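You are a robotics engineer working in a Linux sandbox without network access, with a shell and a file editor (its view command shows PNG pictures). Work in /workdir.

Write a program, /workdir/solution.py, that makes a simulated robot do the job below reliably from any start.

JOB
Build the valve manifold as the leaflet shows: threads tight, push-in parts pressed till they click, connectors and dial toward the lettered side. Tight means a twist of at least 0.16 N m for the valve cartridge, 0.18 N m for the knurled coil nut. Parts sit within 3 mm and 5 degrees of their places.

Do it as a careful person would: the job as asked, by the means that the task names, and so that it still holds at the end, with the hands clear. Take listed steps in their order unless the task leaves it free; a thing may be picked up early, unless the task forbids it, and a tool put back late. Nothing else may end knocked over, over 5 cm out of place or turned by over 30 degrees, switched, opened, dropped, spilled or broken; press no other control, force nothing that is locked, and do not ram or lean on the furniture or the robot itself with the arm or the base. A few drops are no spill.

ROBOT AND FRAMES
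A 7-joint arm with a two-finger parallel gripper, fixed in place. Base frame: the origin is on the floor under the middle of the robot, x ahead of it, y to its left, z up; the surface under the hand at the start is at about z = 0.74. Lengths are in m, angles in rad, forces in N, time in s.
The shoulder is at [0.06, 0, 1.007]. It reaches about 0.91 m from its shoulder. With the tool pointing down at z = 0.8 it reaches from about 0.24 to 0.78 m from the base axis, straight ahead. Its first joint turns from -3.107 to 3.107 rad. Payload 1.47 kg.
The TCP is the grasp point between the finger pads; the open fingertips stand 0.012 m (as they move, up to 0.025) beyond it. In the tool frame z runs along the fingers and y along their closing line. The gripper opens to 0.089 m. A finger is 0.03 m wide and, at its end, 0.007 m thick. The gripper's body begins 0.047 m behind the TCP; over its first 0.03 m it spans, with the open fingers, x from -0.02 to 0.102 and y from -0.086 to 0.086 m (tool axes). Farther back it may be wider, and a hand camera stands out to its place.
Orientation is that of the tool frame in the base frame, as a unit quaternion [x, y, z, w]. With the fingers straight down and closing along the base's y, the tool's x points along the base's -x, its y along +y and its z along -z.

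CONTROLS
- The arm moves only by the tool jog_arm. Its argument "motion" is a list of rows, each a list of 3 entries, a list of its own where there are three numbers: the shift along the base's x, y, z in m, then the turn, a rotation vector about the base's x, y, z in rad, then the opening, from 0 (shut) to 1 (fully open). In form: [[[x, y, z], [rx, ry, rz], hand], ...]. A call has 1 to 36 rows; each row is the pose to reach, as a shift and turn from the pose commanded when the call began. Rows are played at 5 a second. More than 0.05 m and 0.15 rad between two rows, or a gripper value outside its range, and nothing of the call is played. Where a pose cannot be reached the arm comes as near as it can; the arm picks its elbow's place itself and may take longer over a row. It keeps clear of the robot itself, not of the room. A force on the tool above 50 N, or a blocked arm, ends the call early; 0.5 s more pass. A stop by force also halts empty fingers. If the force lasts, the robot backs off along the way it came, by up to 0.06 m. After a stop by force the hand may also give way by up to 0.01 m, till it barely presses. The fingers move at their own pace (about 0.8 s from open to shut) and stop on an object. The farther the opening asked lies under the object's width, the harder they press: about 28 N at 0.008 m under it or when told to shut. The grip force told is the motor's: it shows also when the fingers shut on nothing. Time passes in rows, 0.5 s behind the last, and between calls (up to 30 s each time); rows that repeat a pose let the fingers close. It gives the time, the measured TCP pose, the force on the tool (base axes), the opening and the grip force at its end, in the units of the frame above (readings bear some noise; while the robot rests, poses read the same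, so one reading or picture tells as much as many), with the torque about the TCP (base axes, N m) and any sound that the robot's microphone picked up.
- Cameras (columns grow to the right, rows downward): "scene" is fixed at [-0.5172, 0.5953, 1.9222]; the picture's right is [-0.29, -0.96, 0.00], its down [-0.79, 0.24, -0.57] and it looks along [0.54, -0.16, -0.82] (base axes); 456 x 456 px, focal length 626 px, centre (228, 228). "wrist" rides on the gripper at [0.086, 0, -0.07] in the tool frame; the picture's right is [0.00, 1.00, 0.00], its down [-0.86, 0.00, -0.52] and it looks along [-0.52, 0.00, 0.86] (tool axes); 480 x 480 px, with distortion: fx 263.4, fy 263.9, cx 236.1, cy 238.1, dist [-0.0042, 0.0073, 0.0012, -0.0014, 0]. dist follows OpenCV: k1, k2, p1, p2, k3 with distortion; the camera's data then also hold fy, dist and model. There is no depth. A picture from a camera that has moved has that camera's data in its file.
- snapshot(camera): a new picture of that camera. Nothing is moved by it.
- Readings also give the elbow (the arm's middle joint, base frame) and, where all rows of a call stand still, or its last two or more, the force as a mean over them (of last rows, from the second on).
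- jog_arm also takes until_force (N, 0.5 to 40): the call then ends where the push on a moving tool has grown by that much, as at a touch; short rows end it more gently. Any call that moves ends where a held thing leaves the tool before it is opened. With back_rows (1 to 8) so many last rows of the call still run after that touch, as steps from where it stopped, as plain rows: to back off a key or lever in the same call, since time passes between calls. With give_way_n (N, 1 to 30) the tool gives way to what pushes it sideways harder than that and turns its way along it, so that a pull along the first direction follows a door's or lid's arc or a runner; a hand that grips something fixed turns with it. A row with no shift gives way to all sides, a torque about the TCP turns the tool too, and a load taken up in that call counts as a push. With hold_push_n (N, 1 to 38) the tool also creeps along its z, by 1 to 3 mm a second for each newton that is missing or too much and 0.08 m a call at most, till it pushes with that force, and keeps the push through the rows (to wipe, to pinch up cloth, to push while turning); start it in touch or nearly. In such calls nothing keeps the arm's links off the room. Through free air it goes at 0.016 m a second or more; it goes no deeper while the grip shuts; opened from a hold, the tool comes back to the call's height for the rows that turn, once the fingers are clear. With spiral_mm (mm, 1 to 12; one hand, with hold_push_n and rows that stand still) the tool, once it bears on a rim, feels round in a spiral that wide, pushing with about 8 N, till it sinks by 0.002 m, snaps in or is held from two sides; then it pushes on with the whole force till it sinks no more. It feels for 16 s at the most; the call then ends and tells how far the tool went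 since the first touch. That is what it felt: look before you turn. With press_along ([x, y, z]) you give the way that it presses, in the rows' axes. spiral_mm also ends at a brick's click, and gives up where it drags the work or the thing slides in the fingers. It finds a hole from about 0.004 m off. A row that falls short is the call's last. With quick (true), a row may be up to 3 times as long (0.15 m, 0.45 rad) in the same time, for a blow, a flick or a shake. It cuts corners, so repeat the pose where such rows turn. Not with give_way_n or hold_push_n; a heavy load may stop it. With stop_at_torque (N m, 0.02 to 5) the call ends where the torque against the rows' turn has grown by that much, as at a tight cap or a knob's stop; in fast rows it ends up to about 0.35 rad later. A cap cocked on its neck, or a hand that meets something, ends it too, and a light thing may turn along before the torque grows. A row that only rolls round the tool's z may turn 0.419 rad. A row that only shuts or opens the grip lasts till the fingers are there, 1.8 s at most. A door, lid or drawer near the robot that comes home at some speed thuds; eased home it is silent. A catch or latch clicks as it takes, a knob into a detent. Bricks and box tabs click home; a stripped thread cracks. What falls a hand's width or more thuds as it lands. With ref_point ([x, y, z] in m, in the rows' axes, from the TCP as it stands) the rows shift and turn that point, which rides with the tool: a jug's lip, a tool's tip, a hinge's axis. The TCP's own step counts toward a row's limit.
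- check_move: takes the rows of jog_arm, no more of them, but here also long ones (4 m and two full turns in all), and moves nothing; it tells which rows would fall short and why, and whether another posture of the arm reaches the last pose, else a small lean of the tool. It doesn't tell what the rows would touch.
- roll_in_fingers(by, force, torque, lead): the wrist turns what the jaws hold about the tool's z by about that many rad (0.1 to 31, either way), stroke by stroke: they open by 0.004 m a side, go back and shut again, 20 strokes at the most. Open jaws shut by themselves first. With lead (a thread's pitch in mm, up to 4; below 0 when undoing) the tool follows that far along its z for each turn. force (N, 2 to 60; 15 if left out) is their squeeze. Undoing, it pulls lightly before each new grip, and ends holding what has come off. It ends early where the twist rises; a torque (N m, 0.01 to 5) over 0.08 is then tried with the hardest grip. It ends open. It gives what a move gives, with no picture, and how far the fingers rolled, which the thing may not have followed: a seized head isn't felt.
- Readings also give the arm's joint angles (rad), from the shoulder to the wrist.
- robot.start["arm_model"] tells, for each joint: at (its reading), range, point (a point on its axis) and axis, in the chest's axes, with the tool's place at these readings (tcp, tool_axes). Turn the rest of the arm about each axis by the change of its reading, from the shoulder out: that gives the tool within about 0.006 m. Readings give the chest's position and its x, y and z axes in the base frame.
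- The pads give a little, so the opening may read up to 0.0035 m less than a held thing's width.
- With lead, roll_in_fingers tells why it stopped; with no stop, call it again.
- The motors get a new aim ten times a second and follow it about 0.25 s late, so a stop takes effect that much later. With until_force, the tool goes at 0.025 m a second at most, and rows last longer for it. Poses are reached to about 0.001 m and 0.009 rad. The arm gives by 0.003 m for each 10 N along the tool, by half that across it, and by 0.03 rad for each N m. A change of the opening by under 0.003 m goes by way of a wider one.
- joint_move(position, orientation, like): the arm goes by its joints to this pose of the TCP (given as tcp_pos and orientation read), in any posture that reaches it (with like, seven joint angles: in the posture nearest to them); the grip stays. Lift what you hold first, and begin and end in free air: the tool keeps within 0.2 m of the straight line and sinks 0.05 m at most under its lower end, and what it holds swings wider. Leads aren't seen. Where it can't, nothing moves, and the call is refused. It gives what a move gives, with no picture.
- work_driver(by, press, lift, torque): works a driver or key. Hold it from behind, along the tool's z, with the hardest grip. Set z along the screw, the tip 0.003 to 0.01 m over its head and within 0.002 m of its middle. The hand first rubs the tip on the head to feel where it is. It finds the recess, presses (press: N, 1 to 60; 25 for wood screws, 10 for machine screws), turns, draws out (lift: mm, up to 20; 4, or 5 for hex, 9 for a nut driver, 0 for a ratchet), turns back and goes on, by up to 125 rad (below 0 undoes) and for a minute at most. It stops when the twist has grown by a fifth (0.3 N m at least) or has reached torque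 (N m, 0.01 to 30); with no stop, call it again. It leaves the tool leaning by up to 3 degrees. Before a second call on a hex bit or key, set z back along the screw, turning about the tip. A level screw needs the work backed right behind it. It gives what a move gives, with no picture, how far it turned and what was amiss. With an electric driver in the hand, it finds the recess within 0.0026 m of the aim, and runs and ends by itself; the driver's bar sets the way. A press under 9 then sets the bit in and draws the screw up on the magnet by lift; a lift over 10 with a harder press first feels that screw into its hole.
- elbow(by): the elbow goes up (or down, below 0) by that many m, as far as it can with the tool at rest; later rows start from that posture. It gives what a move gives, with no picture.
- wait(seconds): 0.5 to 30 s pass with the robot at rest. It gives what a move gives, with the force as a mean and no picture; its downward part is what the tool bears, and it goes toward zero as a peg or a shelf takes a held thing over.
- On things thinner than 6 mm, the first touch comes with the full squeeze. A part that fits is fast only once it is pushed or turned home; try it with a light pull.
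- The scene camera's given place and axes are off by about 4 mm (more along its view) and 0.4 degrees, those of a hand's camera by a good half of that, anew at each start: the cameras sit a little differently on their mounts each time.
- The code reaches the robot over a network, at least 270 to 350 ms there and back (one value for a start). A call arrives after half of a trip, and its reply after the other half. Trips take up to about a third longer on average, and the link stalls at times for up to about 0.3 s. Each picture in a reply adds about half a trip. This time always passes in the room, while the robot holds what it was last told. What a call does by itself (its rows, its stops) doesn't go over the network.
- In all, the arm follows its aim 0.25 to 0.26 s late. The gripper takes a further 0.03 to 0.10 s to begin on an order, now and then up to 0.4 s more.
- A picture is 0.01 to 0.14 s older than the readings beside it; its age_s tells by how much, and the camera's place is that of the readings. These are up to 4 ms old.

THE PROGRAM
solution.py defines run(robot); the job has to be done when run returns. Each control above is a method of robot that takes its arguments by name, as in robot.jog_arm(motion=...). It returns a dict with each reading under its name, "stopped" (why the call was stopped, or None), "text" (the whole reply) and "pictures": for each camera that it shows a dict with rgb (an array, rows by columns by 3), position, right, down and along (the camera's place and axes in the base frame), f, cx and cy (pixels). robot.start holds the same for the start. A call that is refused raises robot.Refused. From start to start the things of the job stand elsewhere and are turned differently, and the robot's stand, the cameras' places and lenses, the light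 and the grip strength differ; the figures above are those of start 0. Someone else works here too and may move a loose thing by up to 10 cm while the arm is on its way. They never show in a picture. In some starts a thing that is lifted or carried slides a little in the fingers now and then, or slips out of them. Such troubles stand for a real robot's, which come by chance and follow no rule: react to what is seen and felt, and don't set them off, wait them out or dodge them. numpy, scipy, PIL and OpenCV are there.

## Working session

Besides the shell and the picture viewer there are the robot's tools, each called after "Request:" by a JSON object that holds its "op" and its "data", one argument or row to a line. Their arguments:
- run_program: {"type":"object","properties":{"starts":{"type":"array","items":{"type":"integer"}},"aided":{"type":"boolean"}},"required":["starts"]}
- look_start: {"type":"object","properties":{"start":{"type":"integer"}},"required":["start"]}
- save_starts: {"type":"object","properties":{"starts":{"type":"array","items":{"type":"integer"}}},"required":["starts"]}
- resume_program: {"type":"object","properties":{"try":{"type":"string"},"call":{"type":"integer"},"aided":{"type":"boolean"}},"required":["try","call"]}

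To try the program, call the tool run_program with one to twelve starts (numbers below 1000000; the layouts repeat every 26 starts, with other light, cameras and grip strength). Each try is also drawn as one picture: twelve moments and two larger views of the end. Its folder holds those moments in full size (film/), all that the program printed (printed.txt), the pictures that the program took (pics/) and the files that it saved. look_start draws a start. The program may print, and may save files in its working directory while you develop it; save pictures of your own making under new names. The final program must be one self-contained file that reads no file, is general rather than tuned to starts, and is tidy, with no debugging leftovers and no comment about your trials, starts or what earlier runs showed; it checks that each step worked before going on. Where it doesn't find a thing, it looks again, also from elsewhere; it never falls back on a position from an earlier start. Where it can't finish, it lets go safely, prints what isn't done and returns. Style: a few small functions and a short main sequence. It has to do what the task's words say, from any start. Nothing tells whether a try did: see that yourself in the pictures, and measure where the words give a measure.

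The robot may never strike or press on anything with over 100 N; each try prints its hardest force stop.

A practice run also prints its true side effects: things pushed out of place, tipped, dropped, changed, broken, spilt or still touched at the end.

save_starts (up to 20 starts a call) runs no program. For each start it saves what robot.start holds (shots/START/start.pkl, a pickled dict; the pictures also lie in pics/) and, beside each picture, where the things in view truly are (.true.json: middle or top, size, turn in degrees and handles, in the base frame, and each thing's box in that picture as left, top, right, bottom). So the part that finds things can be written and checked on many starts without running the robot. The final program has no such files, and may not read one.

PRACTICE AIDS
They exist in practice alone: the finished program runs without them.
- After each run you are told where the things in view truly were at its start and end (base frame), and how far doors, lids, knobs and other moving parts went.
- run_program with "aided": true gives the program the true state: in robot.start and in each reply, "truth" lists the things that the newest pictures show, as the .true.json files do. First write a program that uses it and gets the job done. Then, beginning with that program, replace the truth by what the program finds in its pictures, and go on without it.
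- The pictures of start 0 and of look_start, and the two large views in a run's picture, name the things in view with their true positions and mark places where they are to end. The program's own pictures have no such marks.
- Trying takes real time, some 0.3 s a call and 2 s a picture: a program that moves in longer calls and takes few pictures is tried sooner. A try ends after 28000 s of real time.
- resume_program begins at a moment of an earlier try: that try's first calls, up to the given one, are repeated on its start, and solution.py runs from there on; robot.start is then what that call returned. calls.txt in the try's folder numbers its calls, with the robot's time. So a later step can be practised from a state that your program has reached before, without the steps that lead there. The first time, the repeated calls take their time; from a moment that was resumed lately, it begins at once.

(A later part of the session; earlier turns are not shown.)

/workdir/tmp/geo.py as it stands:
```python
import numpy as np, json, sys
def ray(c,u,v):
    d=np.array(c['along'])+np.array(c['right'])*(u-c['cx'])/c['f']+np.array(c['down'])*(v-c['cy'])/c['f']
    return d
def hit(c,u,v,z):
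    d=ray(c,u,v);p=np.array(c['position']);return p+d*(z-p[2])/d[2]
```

View /workdir/tmp/a.png

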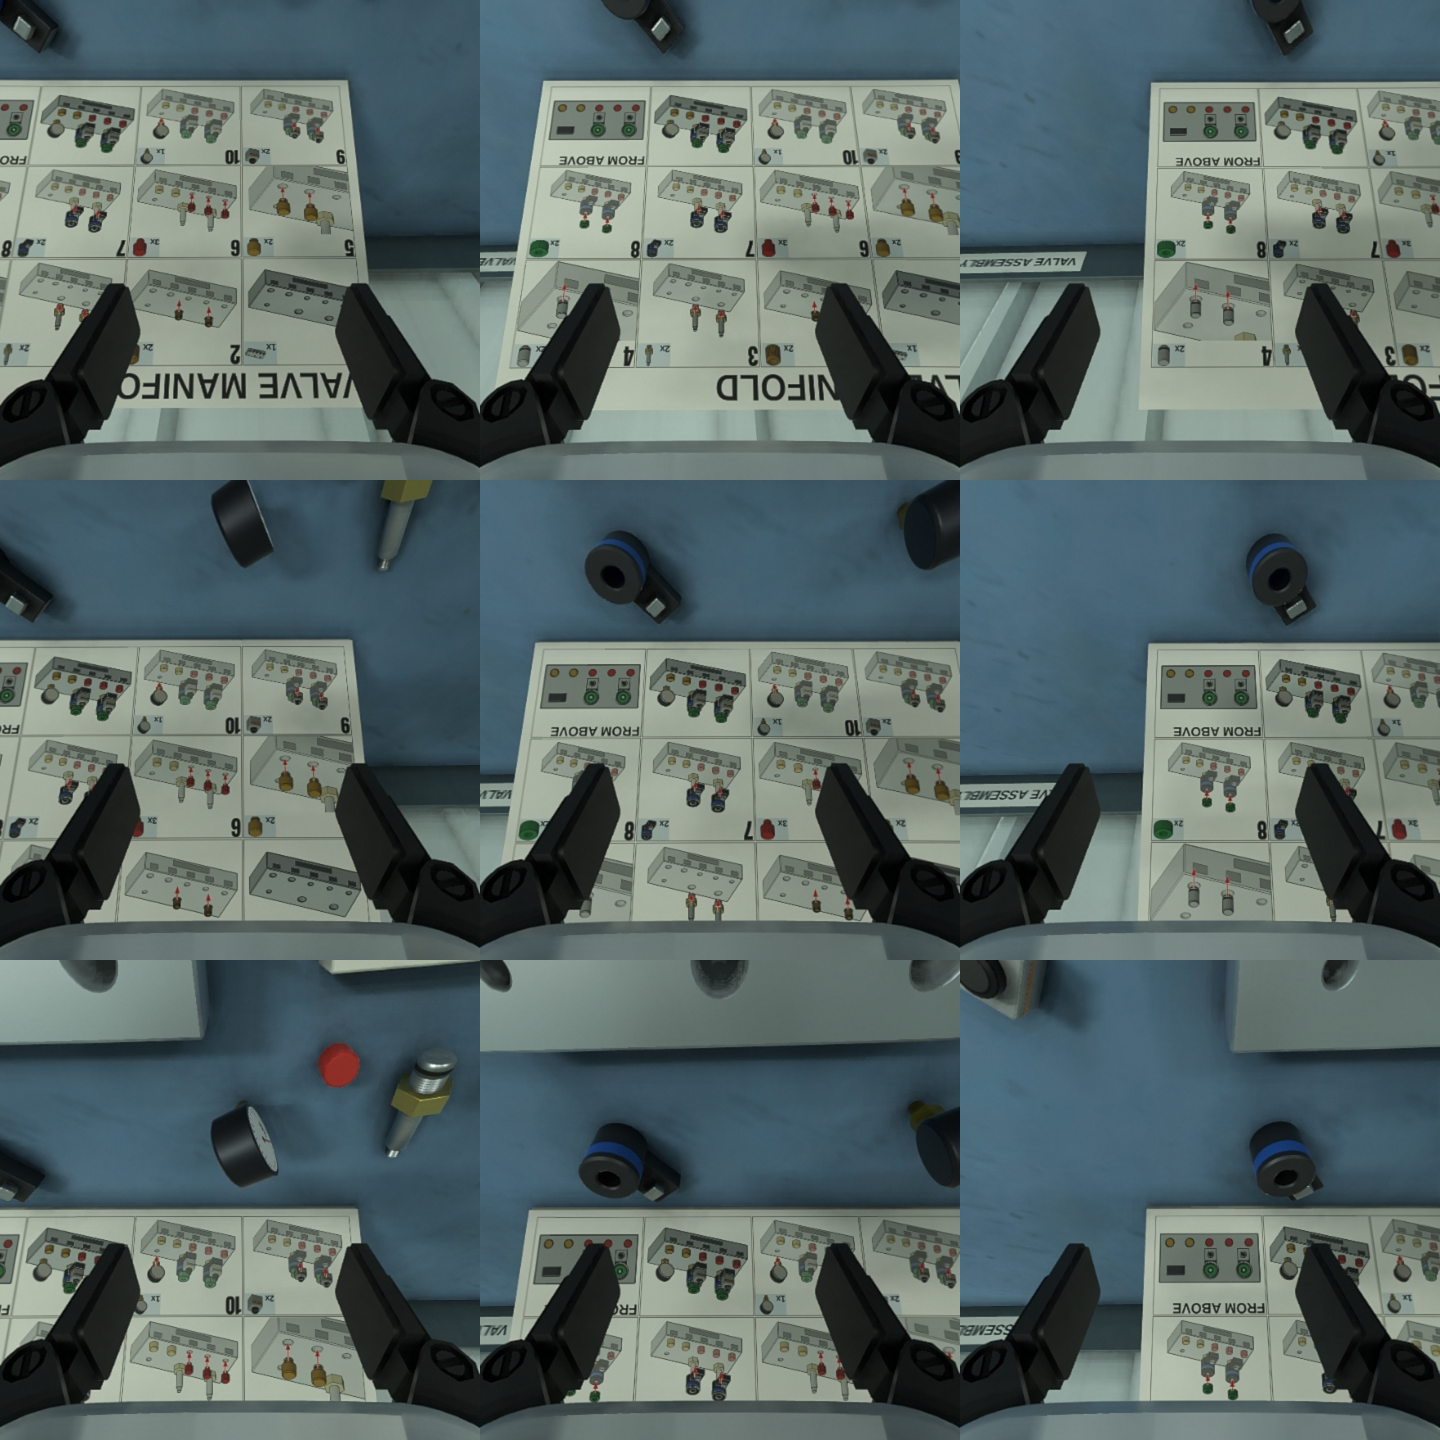

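```bash
cd /workdir; python3 -c "
import cv2,glob,numpy as np
a=cv2.imread('runs/004_start0/pics/007_wrist.png')[70:410,20:480][::-1,::-1]
b=cv2.imread('runs/004_start0/pics/013_wrist.png')[150:450,0:400][::-1,::-1]
c=cv2.imread('runs/004_start0/pics/010_wrist.png')[70:410,170:480][::-1,::-1]
cv2.imwrite('tmp/a.png',cv2.resize(a,None,fx=3.5,fy=3.5,interpolation=cv2.INTER_CUBIC))
cv2.imwrite('tmp/b.png',cv2.resize(b,None,fx=3.5,fy=3.5,interpolation=cv2.INTER_CUBIC))"
```

```text
(no output)
```

View /workdir/tmp/a.png

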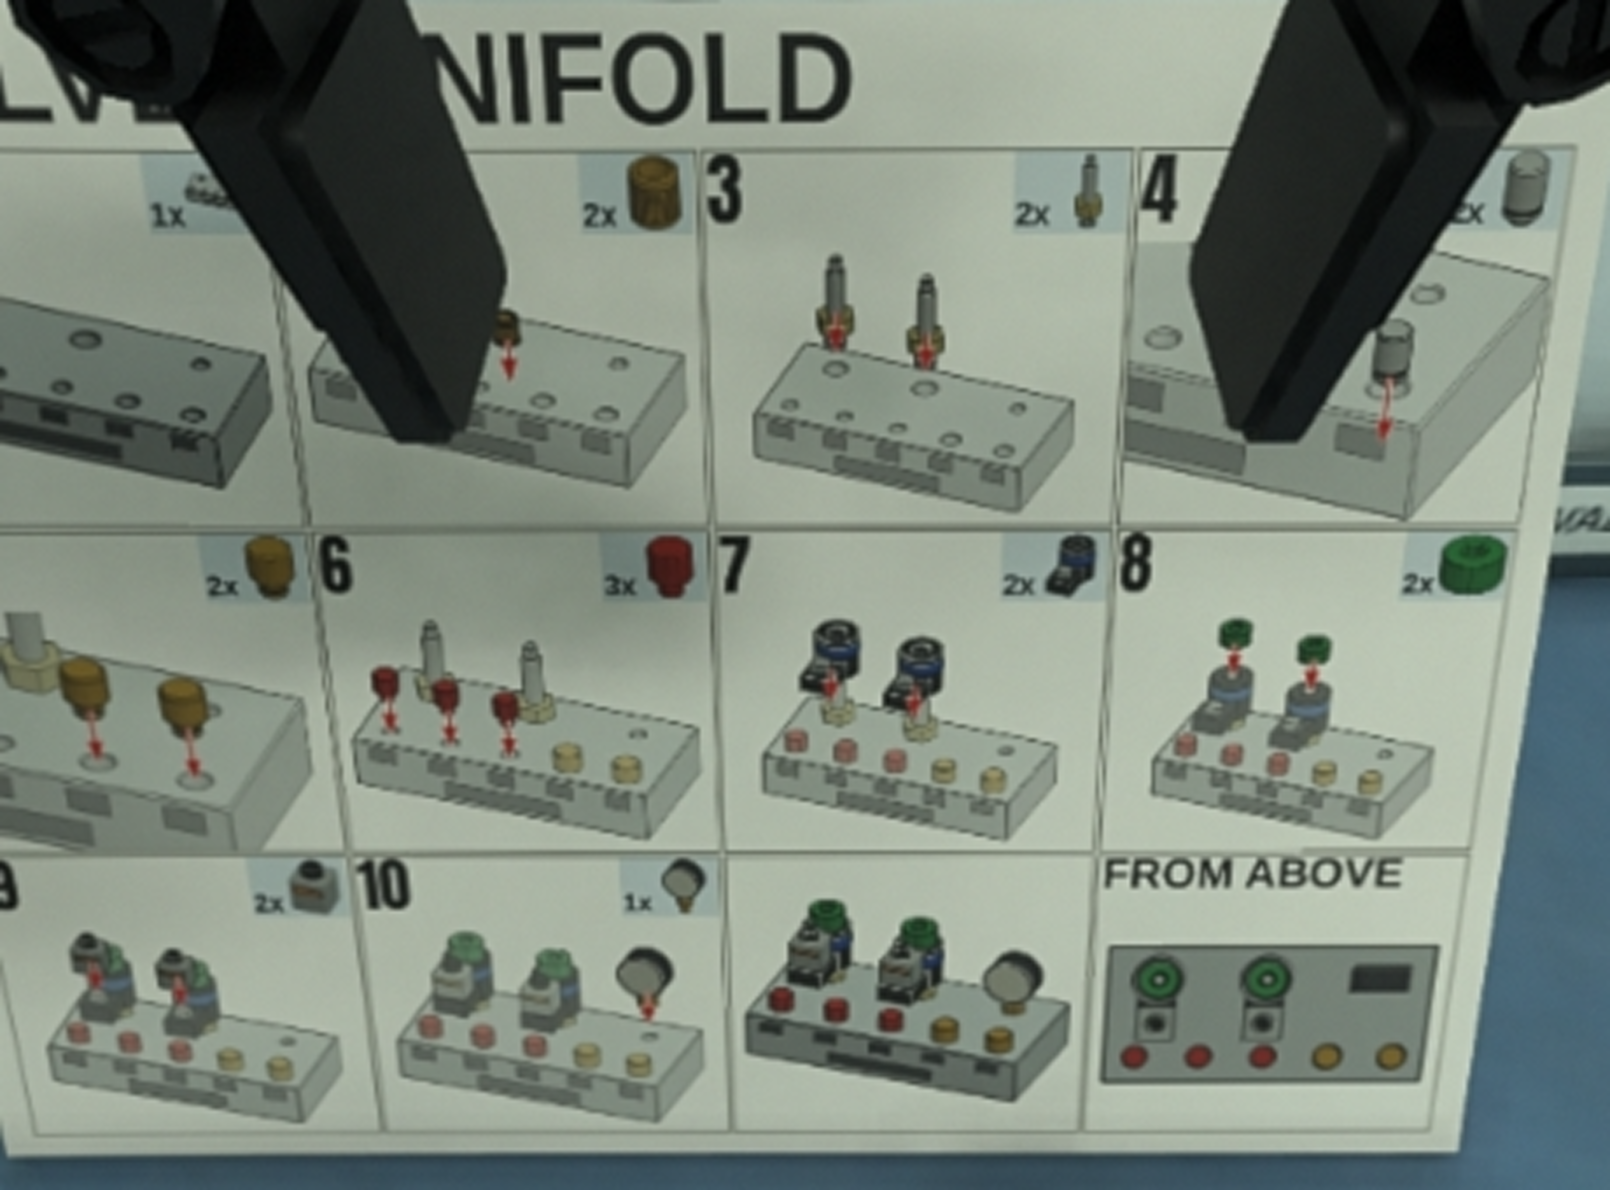

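View /workdir/tmp/b.png

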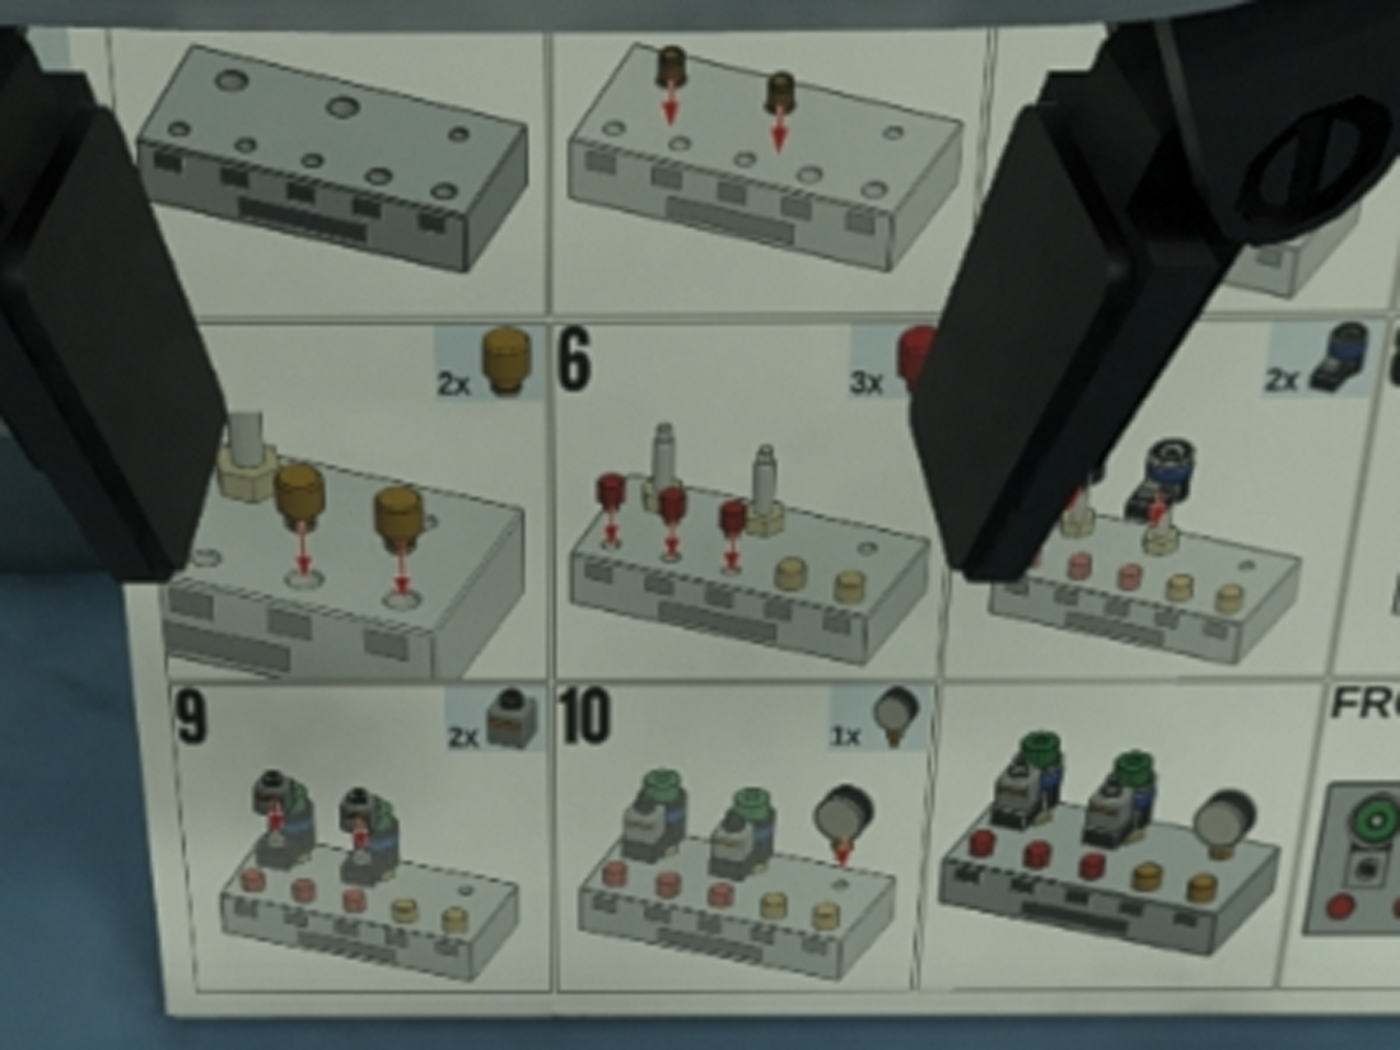

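```bash
cd /workdir; python3 - <<'E'
import json,glob,numpy as np,cv2,pickle
for i in range(40):
    t=json.load(open(f'/workdir/shots/{i}/pics/000_scene.true.json'))['things']
    s=pickle.load(open(f'shots/{i}/start.pkl','rb'))
    r=[np.hypot(x['centre'][0]-.06,x['centre'][1]) for x in t]
    far=[(x['name'].split()[-1],round(a,2)) for x,a in zip(t,r) if a>.72]
    print(i,s['tcp_pos'],s['chest position'][2],'z',min(x['foot_top_z'][0] for x in t if x['tilt']<2),'r %.2f'%(min(r)),[(n,float(a)) for n,a in far],[(x['name'].split()[-1],x['tilt']) for x in t if x['tilt']>2])
ims=[cv2.imread(f'shots/{i}/pics/000_scene.png') for i in range(13,29)]
cv2.imwrite('tmp/b.png',np.vstack([np.hstack(ims[i*4:i*4+4]) for i in range(4)]))
E
```

```text
0 [0.4043, 0.2249, 1.0456] 1.007 z 0.74 r 0.29 [('cartridge', 0.77)] [('cartridge', 99)]
1 [0.3967, 0.3574, 1.0903] 1.0068 z 0.74 r 0.39 [('connector', 0.84)] []
2 [0.374, 0.1167, 1.0507] 1.007 z 0.74 r 0.24 [] [('cartridge', 99)]
3 [0.4252, 0.1329, 1.0097] 1.0069 z 0.74 r 0.25 [('cartridge', 0.73)] []
4 [0.4194, 0.0176, 1.05] 1.0069 z 0.74 r 0.27 [] []
5 [0.4191, 0.3309, 1.0145] 1.007 z 0.74 r 0.40 [('nut', 0.75)] []
6 [0.4627, 0.0197, 1.0183] 1.007 z 0.74 r 0.34 [('cartridge', 0.74)] []
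7 [0.2788, 0.4533, 0.9949] 1.0071 z 0.74 r 0.36 [('stopper', 0.72)] []
8 [0.3263, 0.2921, 1.0126] 1.0071 z 0.74 r 0.30 [('poppet', 0.72)] []
9 [0.0313, 0.5299, 1.0807] 1.0071 z 0.74 r 0.30 [('cartridge', 0.75), ('bung', 0.73), ('stopper', 0.73)] [('stopper', 90)]
10 [0.4121, 0.3082, 1.0405] 1.0069 z 0.74 r 0.32 [] []
11 [0.1418, 0.353, 1.0891] 1.0071 z 0.74 r 0.27 [('cartridge', 0.8)] [('stopper', 90)]
12 [0.3768, 0.2685, 1.0712] 1.0069 z 0.74 r 0.42 [('strainer', 0.74), ('coil', 0.73), ('cartridge', 0.79), ('connector', 0.77), ('bung', 0.72)] []
13 [0.481, -0.2191, 1.0925] 1.0068 z 0.74 r 0.32 [('cartridge', 0.77)] [('stopper', 90)]
14 [0.2595, 0.2467, 1.0249] 1.0069 z 0.74 r 0.40 [('coil', 0.77), ('stopper', 0.72)] []
15 [0.476, 0.2416, 1.0132] 1.007 z 0.74 r 0.27 [] []
16 [0.1064, 0.4301, 0.9993] 1.007 z 0.74 r 0.48 [('coil', 0.75), ('poppet', 0.74), ('cartridge', 0.84), ('stopper', 0.77)] []
17 [0.1505, 0.4118, 1.0255] 1.0071 z 0.74 r 0.38 [('poppet', 0.76), ('cartridge', 0.78)] [('bung', 90)]
18 [0.3897, 0.0359, 1.0727] 1.0069 z 0.74 r 0.28 [] [('cartridge', 99)]
19 [0.4283, -0.1884, 1.0409] 1.007 z 0.74 r 0.33 [('stopper', 0.74)] [('cartridge', 99)]
20 [0.3813, -0.262, 1.0577] 1.0071 z 0.74 r 0.34 [('stopper', 0.79)] []
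21 [0.1098, 0.4891, 1.0935] 1.0069 z 0.74 r 0.31 [('cartridge', 0.8), ('cartridge', 0.77)] []
22 [0.1804, 0.4449, 1.0776] 1.0071 z 0.74 r 0.32 [('nut', 0.76), ('bung', 0.73)] []
23 [0.3716, 0.0538, 1.0755] 1.0068 z 0.74 r 0.37 [('coil', 0.73), ('stopper', 0.74)] []
24 [0.1166, 0.4174, 1.0118] 1.007 z 0.74 r 0.34 [('stopper', 0.77)] []
25 [0.4563, 0.078, 1.0599] 1.007 z 0.74 r 0.40 [('poppet', 0.74), ('connector', 0.72)] []
26 [0.3512, 0.1307, 1.1008] 1.0072 z 0.74 r 0.29 [('cartridge', 0.77)] [('cartridge', 99)]
27 [0.0823, 0.4583, 1.0382] 1.0069 z 0.74 r 0.39 [('connector', 0.84)] []
28 [0.4593, 0.0558, 1.0258] 1.007 z 0.74 r 0.24 [] [('cartridge', 99)]
29 [0.4616, 0.0331, 1.0373] 1.0071 z 0.74 r 0.25 [('cartridge', 0.73)] []
30 [0.4319, 0.2686, 1.0703] 1.0069 z 0.74 r 0.27 [] []
31 [0.2305, 0.3107, 1.087] 1.0071 z 0.74 r 0.40 [('nut', 0.75)] []
32 [0.4178, 0.3326, 1.0359] 1.0071 z 0.74 r 0.34 [('cartridge', 0.74)] []
33 [0.2402, 0.4673, 1.0739] 1.007 z 0.74 r 0.36 [('stopper', 0.72)] []
34 [0.1522, 0.3649, 1.0652] 1.0071 z 0.74 r 0.30 [] []
35 [0.4616, 0.0337, 1.035] 1.007 z 0.74 r 0.30 [('cartridge', 0.75), ('bung', 0.73), ('stopper', 0.73)] [('stopper', 90)]
36 [0.1952, 0.4692, 1.0222] 1.0069 z 0.74 r 0.32 [('cartridge', 0.73)] []
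37 [0.056, 0.4009, 0.994] 1.0069 z 0.74 r 0.27 [('cartridge', 0.8)] [('stopper', 90)]
38 [0.4513, 0.2856, 1.0409] 1.0069 z 0.74 r 0.42 [('strainer', 0.74), ('coil', 0.73), ('cartridge', 0.79), ('connector', 0.77), ('bung', 0.72)] []
39 [0.3891, 0.2505, 1.0746] 1.0069 z 0.74 r 0.32 [('cartridge', 0.77)] [('stopper', 90)]
```

View /workdir/tmp/b.png

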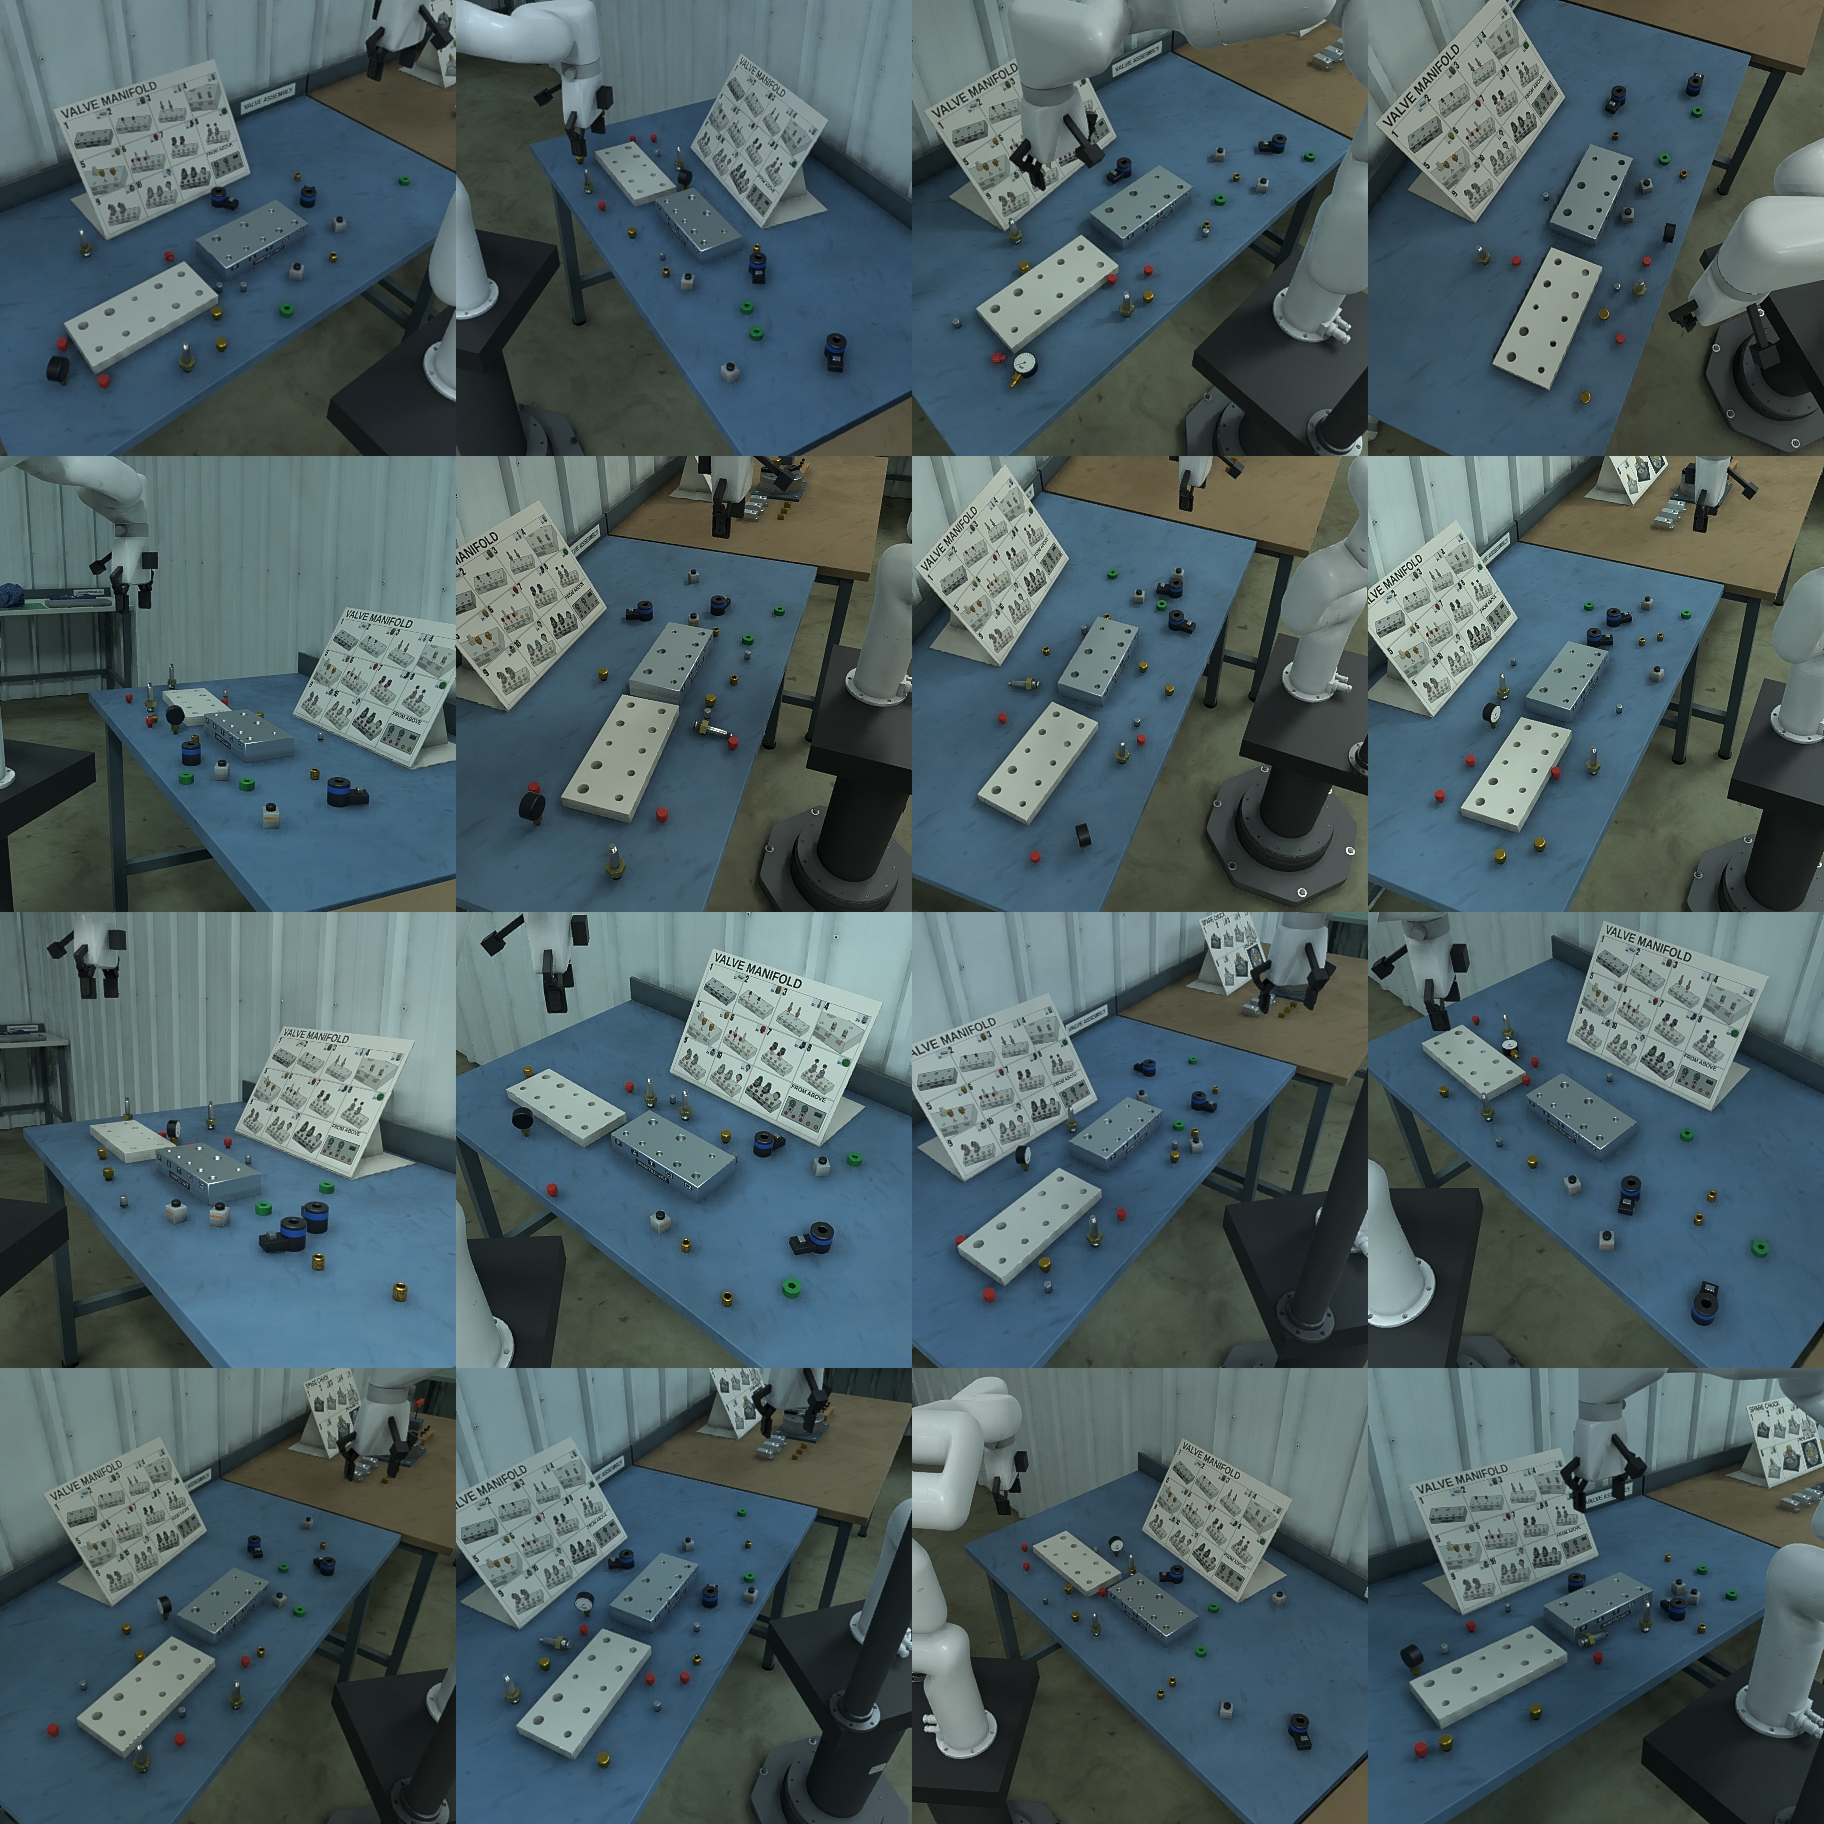

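```bash
cd /workdir; mkdir -p dev; cat > dev/base.py <<'E'
import numpy as np, time, pickle, json
from scipy.spatial.transform import Rotation as Rot
CAM=np.array([.086,0,-.07])
def tool_R(yaw, pitch=0.0):
    "yaw: direction of tool +x (camera side); pitch>0: fingers point toward camera side (camera up)"
    return Rot.from_euler('z', yaw)*Rot.from_euler('y', -pitch)*Rot.from_quat([1,0,0,0])
def wrap(a): return (a+np.pi)%(2*np.pi)-np.pi
def az(p): return np.arctan2(p[1],p[0]-.06)
class Arm:
    def __init__(s, robot):
        s.r=robot; s.last=robot.start
        s.p=np.array(robot.start['tcp_pos']); s.R=Rot.from_quat(robot.start['orientation']); s.hand=min(1,robot.start['opening']/.0887)
        x=s.R.apply([1,0,0]); s.yaw=np.arctan2(x[1],x[0]); 
        q=robot.start['joint angles']; want=az(s.p)-q[6]
        s.yaw=want+wrap(s.yaw-want); s.pitch=np.arcsin(np.clip(x[2],-1,1))
    def show(s,tag):
        l=s.last
        extra={k:v for k,v in l.items() if k not in ('stopped','text','clock','tcp_pos','orientation','ft_force','torque','opening','gripper_force','joint angles','elbow','chest position','chest axes','pictures','truth',"joints allow a turn about the tool's z of")}
        print(tag,l['clock'],l['tcp_pos'],'F',l['ft_force'],'T',l['torque'],'w',l['opening'],l['gripper_force'],l['stopped'],extra)
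    def go(s,p,yaw=None,pitch=None,hand=None,step=.045,hold=0,tag='go',**kw):
        yaw=s.yaw if yaw is None else yaw; pitch=s.pitch if pitch is None else pitch
        if hand is not None: s.hand=hand
        d=np.array(p)-s.p
        n=int(max(1,np.ceil(np.linalg.norm(d)/step),np.ceil(np.hypot(yaw-s.yaw,pitch-s.pitch)/.135)))
        p0,y0,t0=s.p,s.yaw,s.pitch
        ks=[(i+1)/n for i in range(n)]+[1]*hold
        for j in range(0,len(ks),36):
            rows=[]
            for k in ks[j:j+36]:
                q=p0+d*k; R=tool_R(y0+(yaw-y0)*k,t0+(pitch-t0)*k)
                rows.append([(q-s.p).tolist(),(R*s.R.inv()).as_rotvec().tolist(),float(s.hand)])
            s.last=s.r.jog_arm(motion=rows,**kw); s.p=q; s.R=R
        s.yaw,s.pitch=yaw,pitch
        if s.last['stopped'] or any('reach' in k for k in s.last) or kw.get('hold_push_n'): s.sync()
        s.show(tag)
        return s.last
    def sync(s):
        s.p=np.array(s.last['tcp_pos']); s.R=Rot.from_quat(s.last['orientation'])
    def snap(s,cam='wrist'):
        r=s.r.snapshot(camera=cam); return r
E
cat > dev/e1.py <<'E'
def run(robot):
    a=Arm(robot); out=[]
    print(robot.start.get('truth'))
    T=dict(strainer=(.45,.144),nut=(.316,.198),conn=(.244,.227),coil=(.274,.316),poppet=(.182,.382),stop=(.055,.448),bung=(-.071,.628),cart=(.231,.682),gauge=(.296,.644),man=(.33,.432))
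    for n,xy in T.items():
        t=np.array([*xy,.755 if n!='man' else .78])
        for dy,pitch,d in ([(0,.55,.13),(-1.5,0,.14),(1.5,0,.14)] if n not in('cart','gauge','man') else [(-2.6,0.2,.17),(-1.5,0.2,.17),(1.5,0.2,.17)]):
            yaw=az(t)+dy; R=tool_R(yaw,pitch)
            ray=Rot.from_euler('y',.0 if pitch>.3 else -.05).apply([-.52,0,.86])
            p=t-R.apply(ray*d+CAM)
            if n=='man': p[2]+=.04
            p[2]=max(p[2],.80 if n not in('cart','gauge') else .85)
            a.go([*a.p[:2],max(a.p[2],.87)]); a.go([*p[:2],max(p[2],.87)],yaw,pitch); a.go(p,tag=n)
            r=a.snap(); out.append((n,r))
    print(r['truth'])
    pickle.dump(out,open('e1.pkl','wb'))
E
cat dev/base.py dev/e1.py > solution.py; python3 -c "
import sys; sys.path.insert(0,'tmp')
from geo import *
c=json.load(open('shots/0/pics/000_scene.json')); print(hit(c,347/3,672/3,.78))"
```

```text
[0.31721621 0.60397931 0.78      ]
```

Request:
{"op": "run_program", "data": {
  "starts": [0],
  "aided": true
}}

```text
start 0: the program crashed; ended at 37 s after 19 calls; force stops 0; side effects: none; picture: runs/005_start0/film.png
truly, at the start (base frame, m): gauze strainer middle [0.45, 0.144, 0.749], turned -8.0 degrees; solenoid coil middle [0.469, 0.493, 0.76], turned 174.0 degrees; gauze strainer middle [0.095, 0.411, 0.749], turned -5.0 degrees; solenoid coil middle [0.274, 0.316, 0.76], turned 63.0 degrees; steel poppet middle [0.009, 0.516, 0.751], turned 146.0 degrees; steel poppet middle [0.182, 0.382, 0.751], turned -1.0 degrees; valve cartridge middle [0.108, 0.768, 0.778], turned -30.0 degrees; knurled coil nut middle [0.618, 0.091, 0.747], turned -61.0 degrees; coil connector middle [0.492, 0.303, 0.757], turned 9.0 degrees; valve cartridge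 middle [0.231, 0.682, 0.751], turned 128.0 degrees; knurled coil nut middle [0.316, 0.198, 0.747], turned -139.0 degrees; coil connector middle [0.244, 0.227, 0.757], turned -138.0 degrees; brass bung middle [0.172, 0.706, 0.752], turned -110.0 degrees; brass bung middle [-0.071, 0.628, 0.752], turned -120.0 degrees; red dust stopper middle [0.071, 0.514, 0.751], turned 91.0 degrees; red dust stopper middle [0.055, 0.448, 0.751], turned -68.0 degrees
truly, at the end (base frame, m): gauze strainer middle [0.45, 0.144, 0.749], turned -8.0 degrees; solenoid coil middle [0.469, 0.493, 0.76], turned 174.0 degrees; gauze strainer middle [0.095, 0.411, 0.749], turned -5.0 degrees; solenoid coil middle [0.274, 0.316, 0.76], turned 63.0 degrees; steel poppet middle [0.009, 0.516, 0.751], turned 146.0 degrees; steel poppet middle [0.182, 0.382, 0.751], turned -1.0 degrees; valve cartridge middle [0.108, 0.768, 0.778], turned -30.0 degrees; coil connector middle [0.492, 0.303, 0.757], turned 9.0 degrees; valve cartridge middle [0.231, 0.682, 0.751], turned 128.0 degrees; knurled coil nut middle [0.316, 0.198, 0.747], turned -139.0 degrees; coil connector middle [0.244, 0.227, 0.757], turned -138.0 degrees; brass bung middle [0.172, 0.706, 0.752], turned -110.0 degrees; brass bung middle [-0.071, 0.628, 0.752], turned -120.0 degrees; red dust stopper middle [0.071, 0.514, 0.751], turned 91.0 degrees; red dust stopper middle [0.055, 0.448, 0.751], turned -68.0 degrees; red dust stopper middle [0.247, 0.619, 0.751], turned -48.0 degrees
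4043, 0.2249, 1.0456] F [-0.3, 0.0, 0.3] T [0.01, 0.0, -0.02] w 0.0887 0.1 None {'mean force': [-0.13, 0.11, 0.0]}
go 6.4 [0.414, 0.1318, 0.8701] F [-0.3, -0.6, -0.3] T [-0.03, -0.02, 0.01] w 0.0887 0.0 None {}
strainer 7.8 [0.4151, 0.1309, 0.799] F [0.3, 0.3, -0.2] T [-0.01, 0.02, 0.03] w 0.0887 0.1 None {}
go 9.6 [0.4143, 0.1295, 0.8689] F [0.0, -0.5, 0.3] T [-0.01, 0.02, 0.01] w 0.0887 0.0 None {}
go 12.8 [0.4472, 0.1502, 0.8703] F [0.4, -0.1, 0.5] T [0.08, 0.04, -0.01] w 0.0887 0.0 None {}
strainer 14.0 [0.4477, 0.151, 0.802] F [0.0, -0.2, 0.5] T [0.04, 0.01, -0.01] w 0.0887 0.2 None {}
go 15.9 [0.4461, 0.1505, 0.8695] F [-0.5, -0.2, -0.9] T [0.0, -0.04, 0.0] w 0.0887 0.0 None {}
go 21.4 [0.4519, 0.1368, 0.87] F [-0.7, -0.9, 0.6] T [-0.01, 0.0, 0.01] w 0.0887 0.0 None {}
strainer 22.6 [0.4516, 0.1385, 0.8018] F [1.2, -0.5, 0.6] T [-0.01, 0.02, -0.02] w 0.0887 0.0 None {}
go 24.4 [0.4533, 0.1366, 0.8699] F [-0.3, -0.1, -0.1] T [-0.02, -0.03, 0.0] w 0.0887 0.1 None {}
go 29.2 [0.3, 0.1717, 0.8697] F [0.4, 0.2, -0.4] T [-0.02, 0.0, 0.04] w 0.0887 0.1 None {'out of reach, approached as far as the arm can': "row 10 (row 10: the arm would meet the robot's body; short by 0.014 m and 0.105 rad)"}
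nut 31.3 [0.2868, 0.1745, 0.8004] F [0.3, 0.5, -0.3] T [-0.01, 0.02, -0.02] w 0.0887 0.0 None {}
go 33.6 [0.2867, 0.1758, 0.8706] F [0.4, 0.1, 0.4] T [0.01, -0.03, 0.0] w 0.0887 0.0 None {}
go 36.5 [0.3067, 0.1955, 0.8697] F [0.1, -0.2, 1.3] T [0.02, -0.01, 0.02] w 0.0887 0.0 None {'out of reach, approached as far as the arm can': 'row 10 (row 10: joint 6, 7 at its end (1 is at the shoulder); short by 0.003 m and 0.07 rad)'}
Traceback (most recent call last):
  File "solution.py", line 53, in run
    a.go([*a.p[:2],max(a.p[2],.87)]); a.go([*p[:2],max(p[2],.87)],yaw,pitch); a.go(p,tag=n)
                                                                              ~~~~^^^^^^^^^
  File "solution.py", line 32, in go
    s.last=s.r.jog_arm(motion=rows,**kw); s.p=q; s.R=R
           ~~~~~~~~~~~^^^^^^^^^^^^^^^^^^
Refused: row 1 steps farther than a row can; nothing moved
```

```bash
cd /workdir; ls runs/ runs/005*; 
```

```text
runs/:
002_start1
004_start0
005_start0

runs/005_start0:
calls.txt
film
film.png
pics
printed.txt
solution.py
```

```bash
cd /workdir; cut -c1-300 runs/005_start0/printed.txt | head -5; ls runs/005_start0/pics
```

```text
[{'name': 'gauze strainer', 'centre': [0.45, 0.144, 0.749], 'size': [0.017, 0.017, 0.018], 'yaw': -8.0, 'tilt': 0, 'foot_top_z': [0.74, 0.758]}, {'name': 'solenoid coil', 'centre': [0.469, 0.493, 0.76], 'size': [0.038, 0.068, 0.04], 'yaw': 174.0, 'tilt': 0, 'foot_top_z': [0.74, 0.78]}, {'name': 'gau
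go 0.9 [0.4043, 0.2249, 1.0456] F [-0.3, 0.0, 0.3] T [0.01, 0.0, -0.02] w 0.0887 0.1 None {'mean force': [-0.13, 0.11, 0.0]}
go 6.4 [0.414, 0.1318, 0.8701] F [-0.3, -0.6, -0.3] T [-0.03, -0.02, 0.01] w 0.0887 0.0 None {}
strainer 7.8 [0.4151, 0.1309, 0.799] F [0.3, 0.3, -0.2] T [-0.01, 0.02, 0.03] w 0.0887 0.1 None {}
go 9.6 [0.4143, 0.1295, 0.8689] F [0.0, -0.5, 0.3] T [-0.01, 0.02, 0.01] w 0.0887 0.0 None {}
000_scene.json
000_scene.png
000_wrist.json
000_wrist.png
005_wrist.json
005_wrist.png
010_wrist.json
010_wrist.png
015_wrist.json
015_wrist.png
020_wrist.json
020_wrist.png
```

View /workdir/runs/005_start0/film.png

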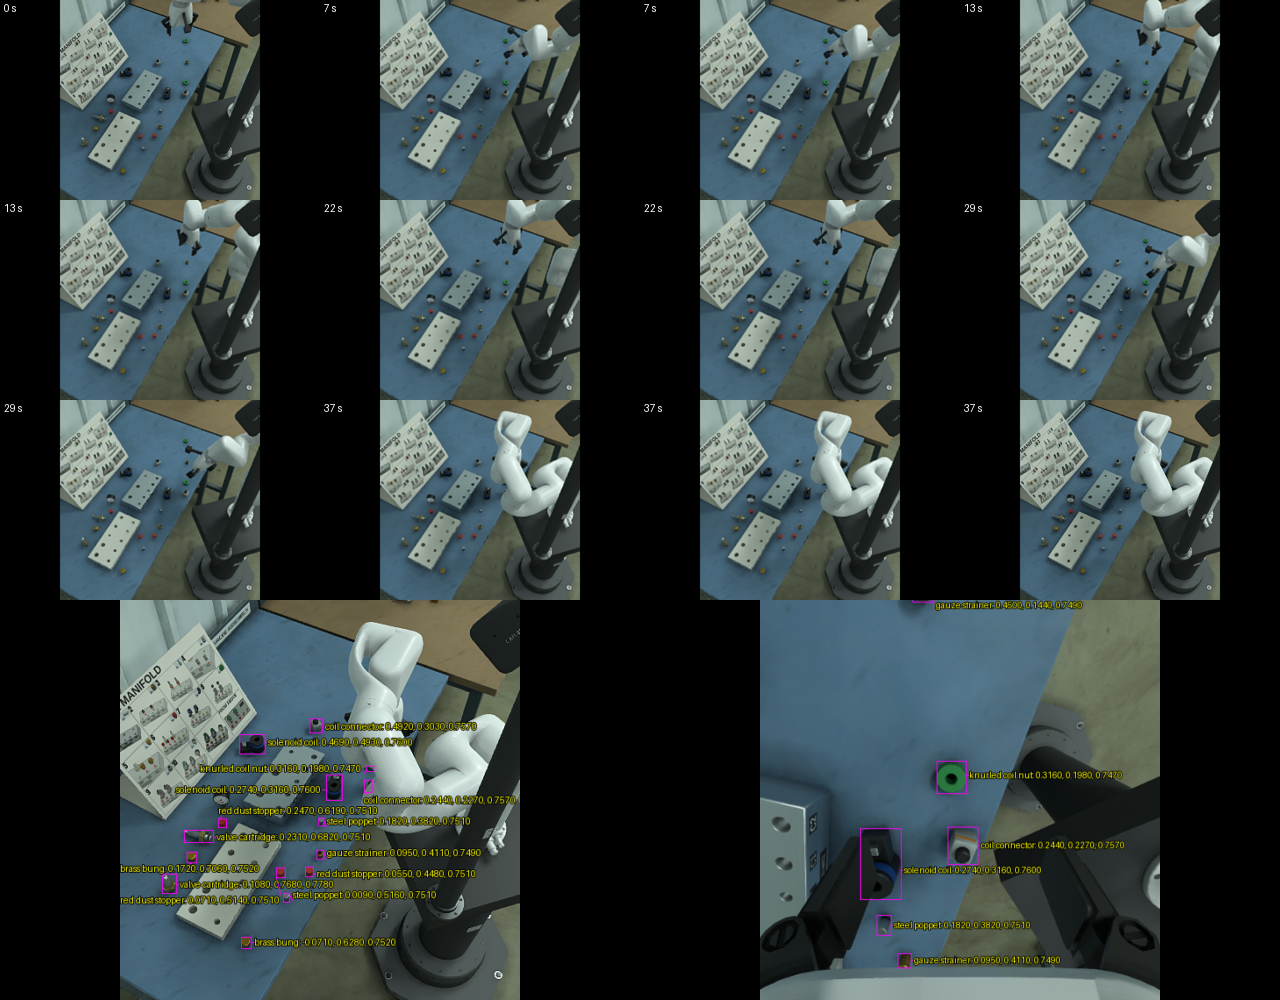

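```bash
cd /workdir; cat > dev/e1.py <<'E'
def run(robot):
    a=Arm(robot); out=[]
    def err(tag):
        l=a.last; e=np.array(l['tcp_pos'])-a.p; r=(Rot.from_quat(l['orientation'])*a.R.inv()).as_rotvec()
        print('   ERR',tag,(e*1000).round(1),(r*1000).round(0),l['joint angles'])
    T=dict(strainer=(.45,.144),nut=(.618,.091),conn=(.492,.303),coil=(.274,.316),poppet=(.009,.516),stop=(.055,.448),bung=(-.071,.628),cart=(.231,.682),gauge=(.317,.604),man=(.33,.432))
    for n,xy in T.items():
        t=np.array([*xy,.755 if n!='man' else .78])
        for dy,off,h in ([(0,.07,.045),(-1.5,-.03,.035),(1.5,0,.035)] if n not in('cart','gauge','man') else [(-2.4,0.05,.10),(-1.5,-.02,.085),(1.5,-.02,.085),(2.4,.07,.085)]):
            yaw=az(t)+dy
            if n=='coil': h+=.02
            if n=='conn': h+=.015
            p=t-off*np.array([np.cos(yaw),np.sin(yaw),0])+[0,0,h]
            if n in('poppet','stop','bung','strainer') : p[2]=max(p[2],.79)
            a.go([*a.p[:2],max(a.p[2],.86)]); a.go([*p[:2],max(p[2],.86)],yaw,0); err('up'); a.go(p,tag=n); err('dn')
            r=a.snap(); out.append((n,r))
    a.go([.33,.432,.9],az([.33,.432]),0)
    p0=a.p.copy()
    for d in [(0,0,0),(.001,0,0),(.002,0,0),(.003,0,0),(.004,0,0),(.003,0,0),(.002,0,0),(.001,0,0),(0,0,0),(0,.001,0),(0,.002,0),(0,.003,0),(0,.002,0),(0,.001,0),(0,0,0),(0,0,-.01),(0,0,-.02),(0,0,-.01),(0,0,0)]:
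        a.go(p0+d); err(d)
    a.last=robot.wait(seconds=2); err('wait')
    pickle.dump(out,open('e1.pkl','wb'))
E
cat dev/base.py dev/e1.py > solution.py
```

```text
(no output)
```

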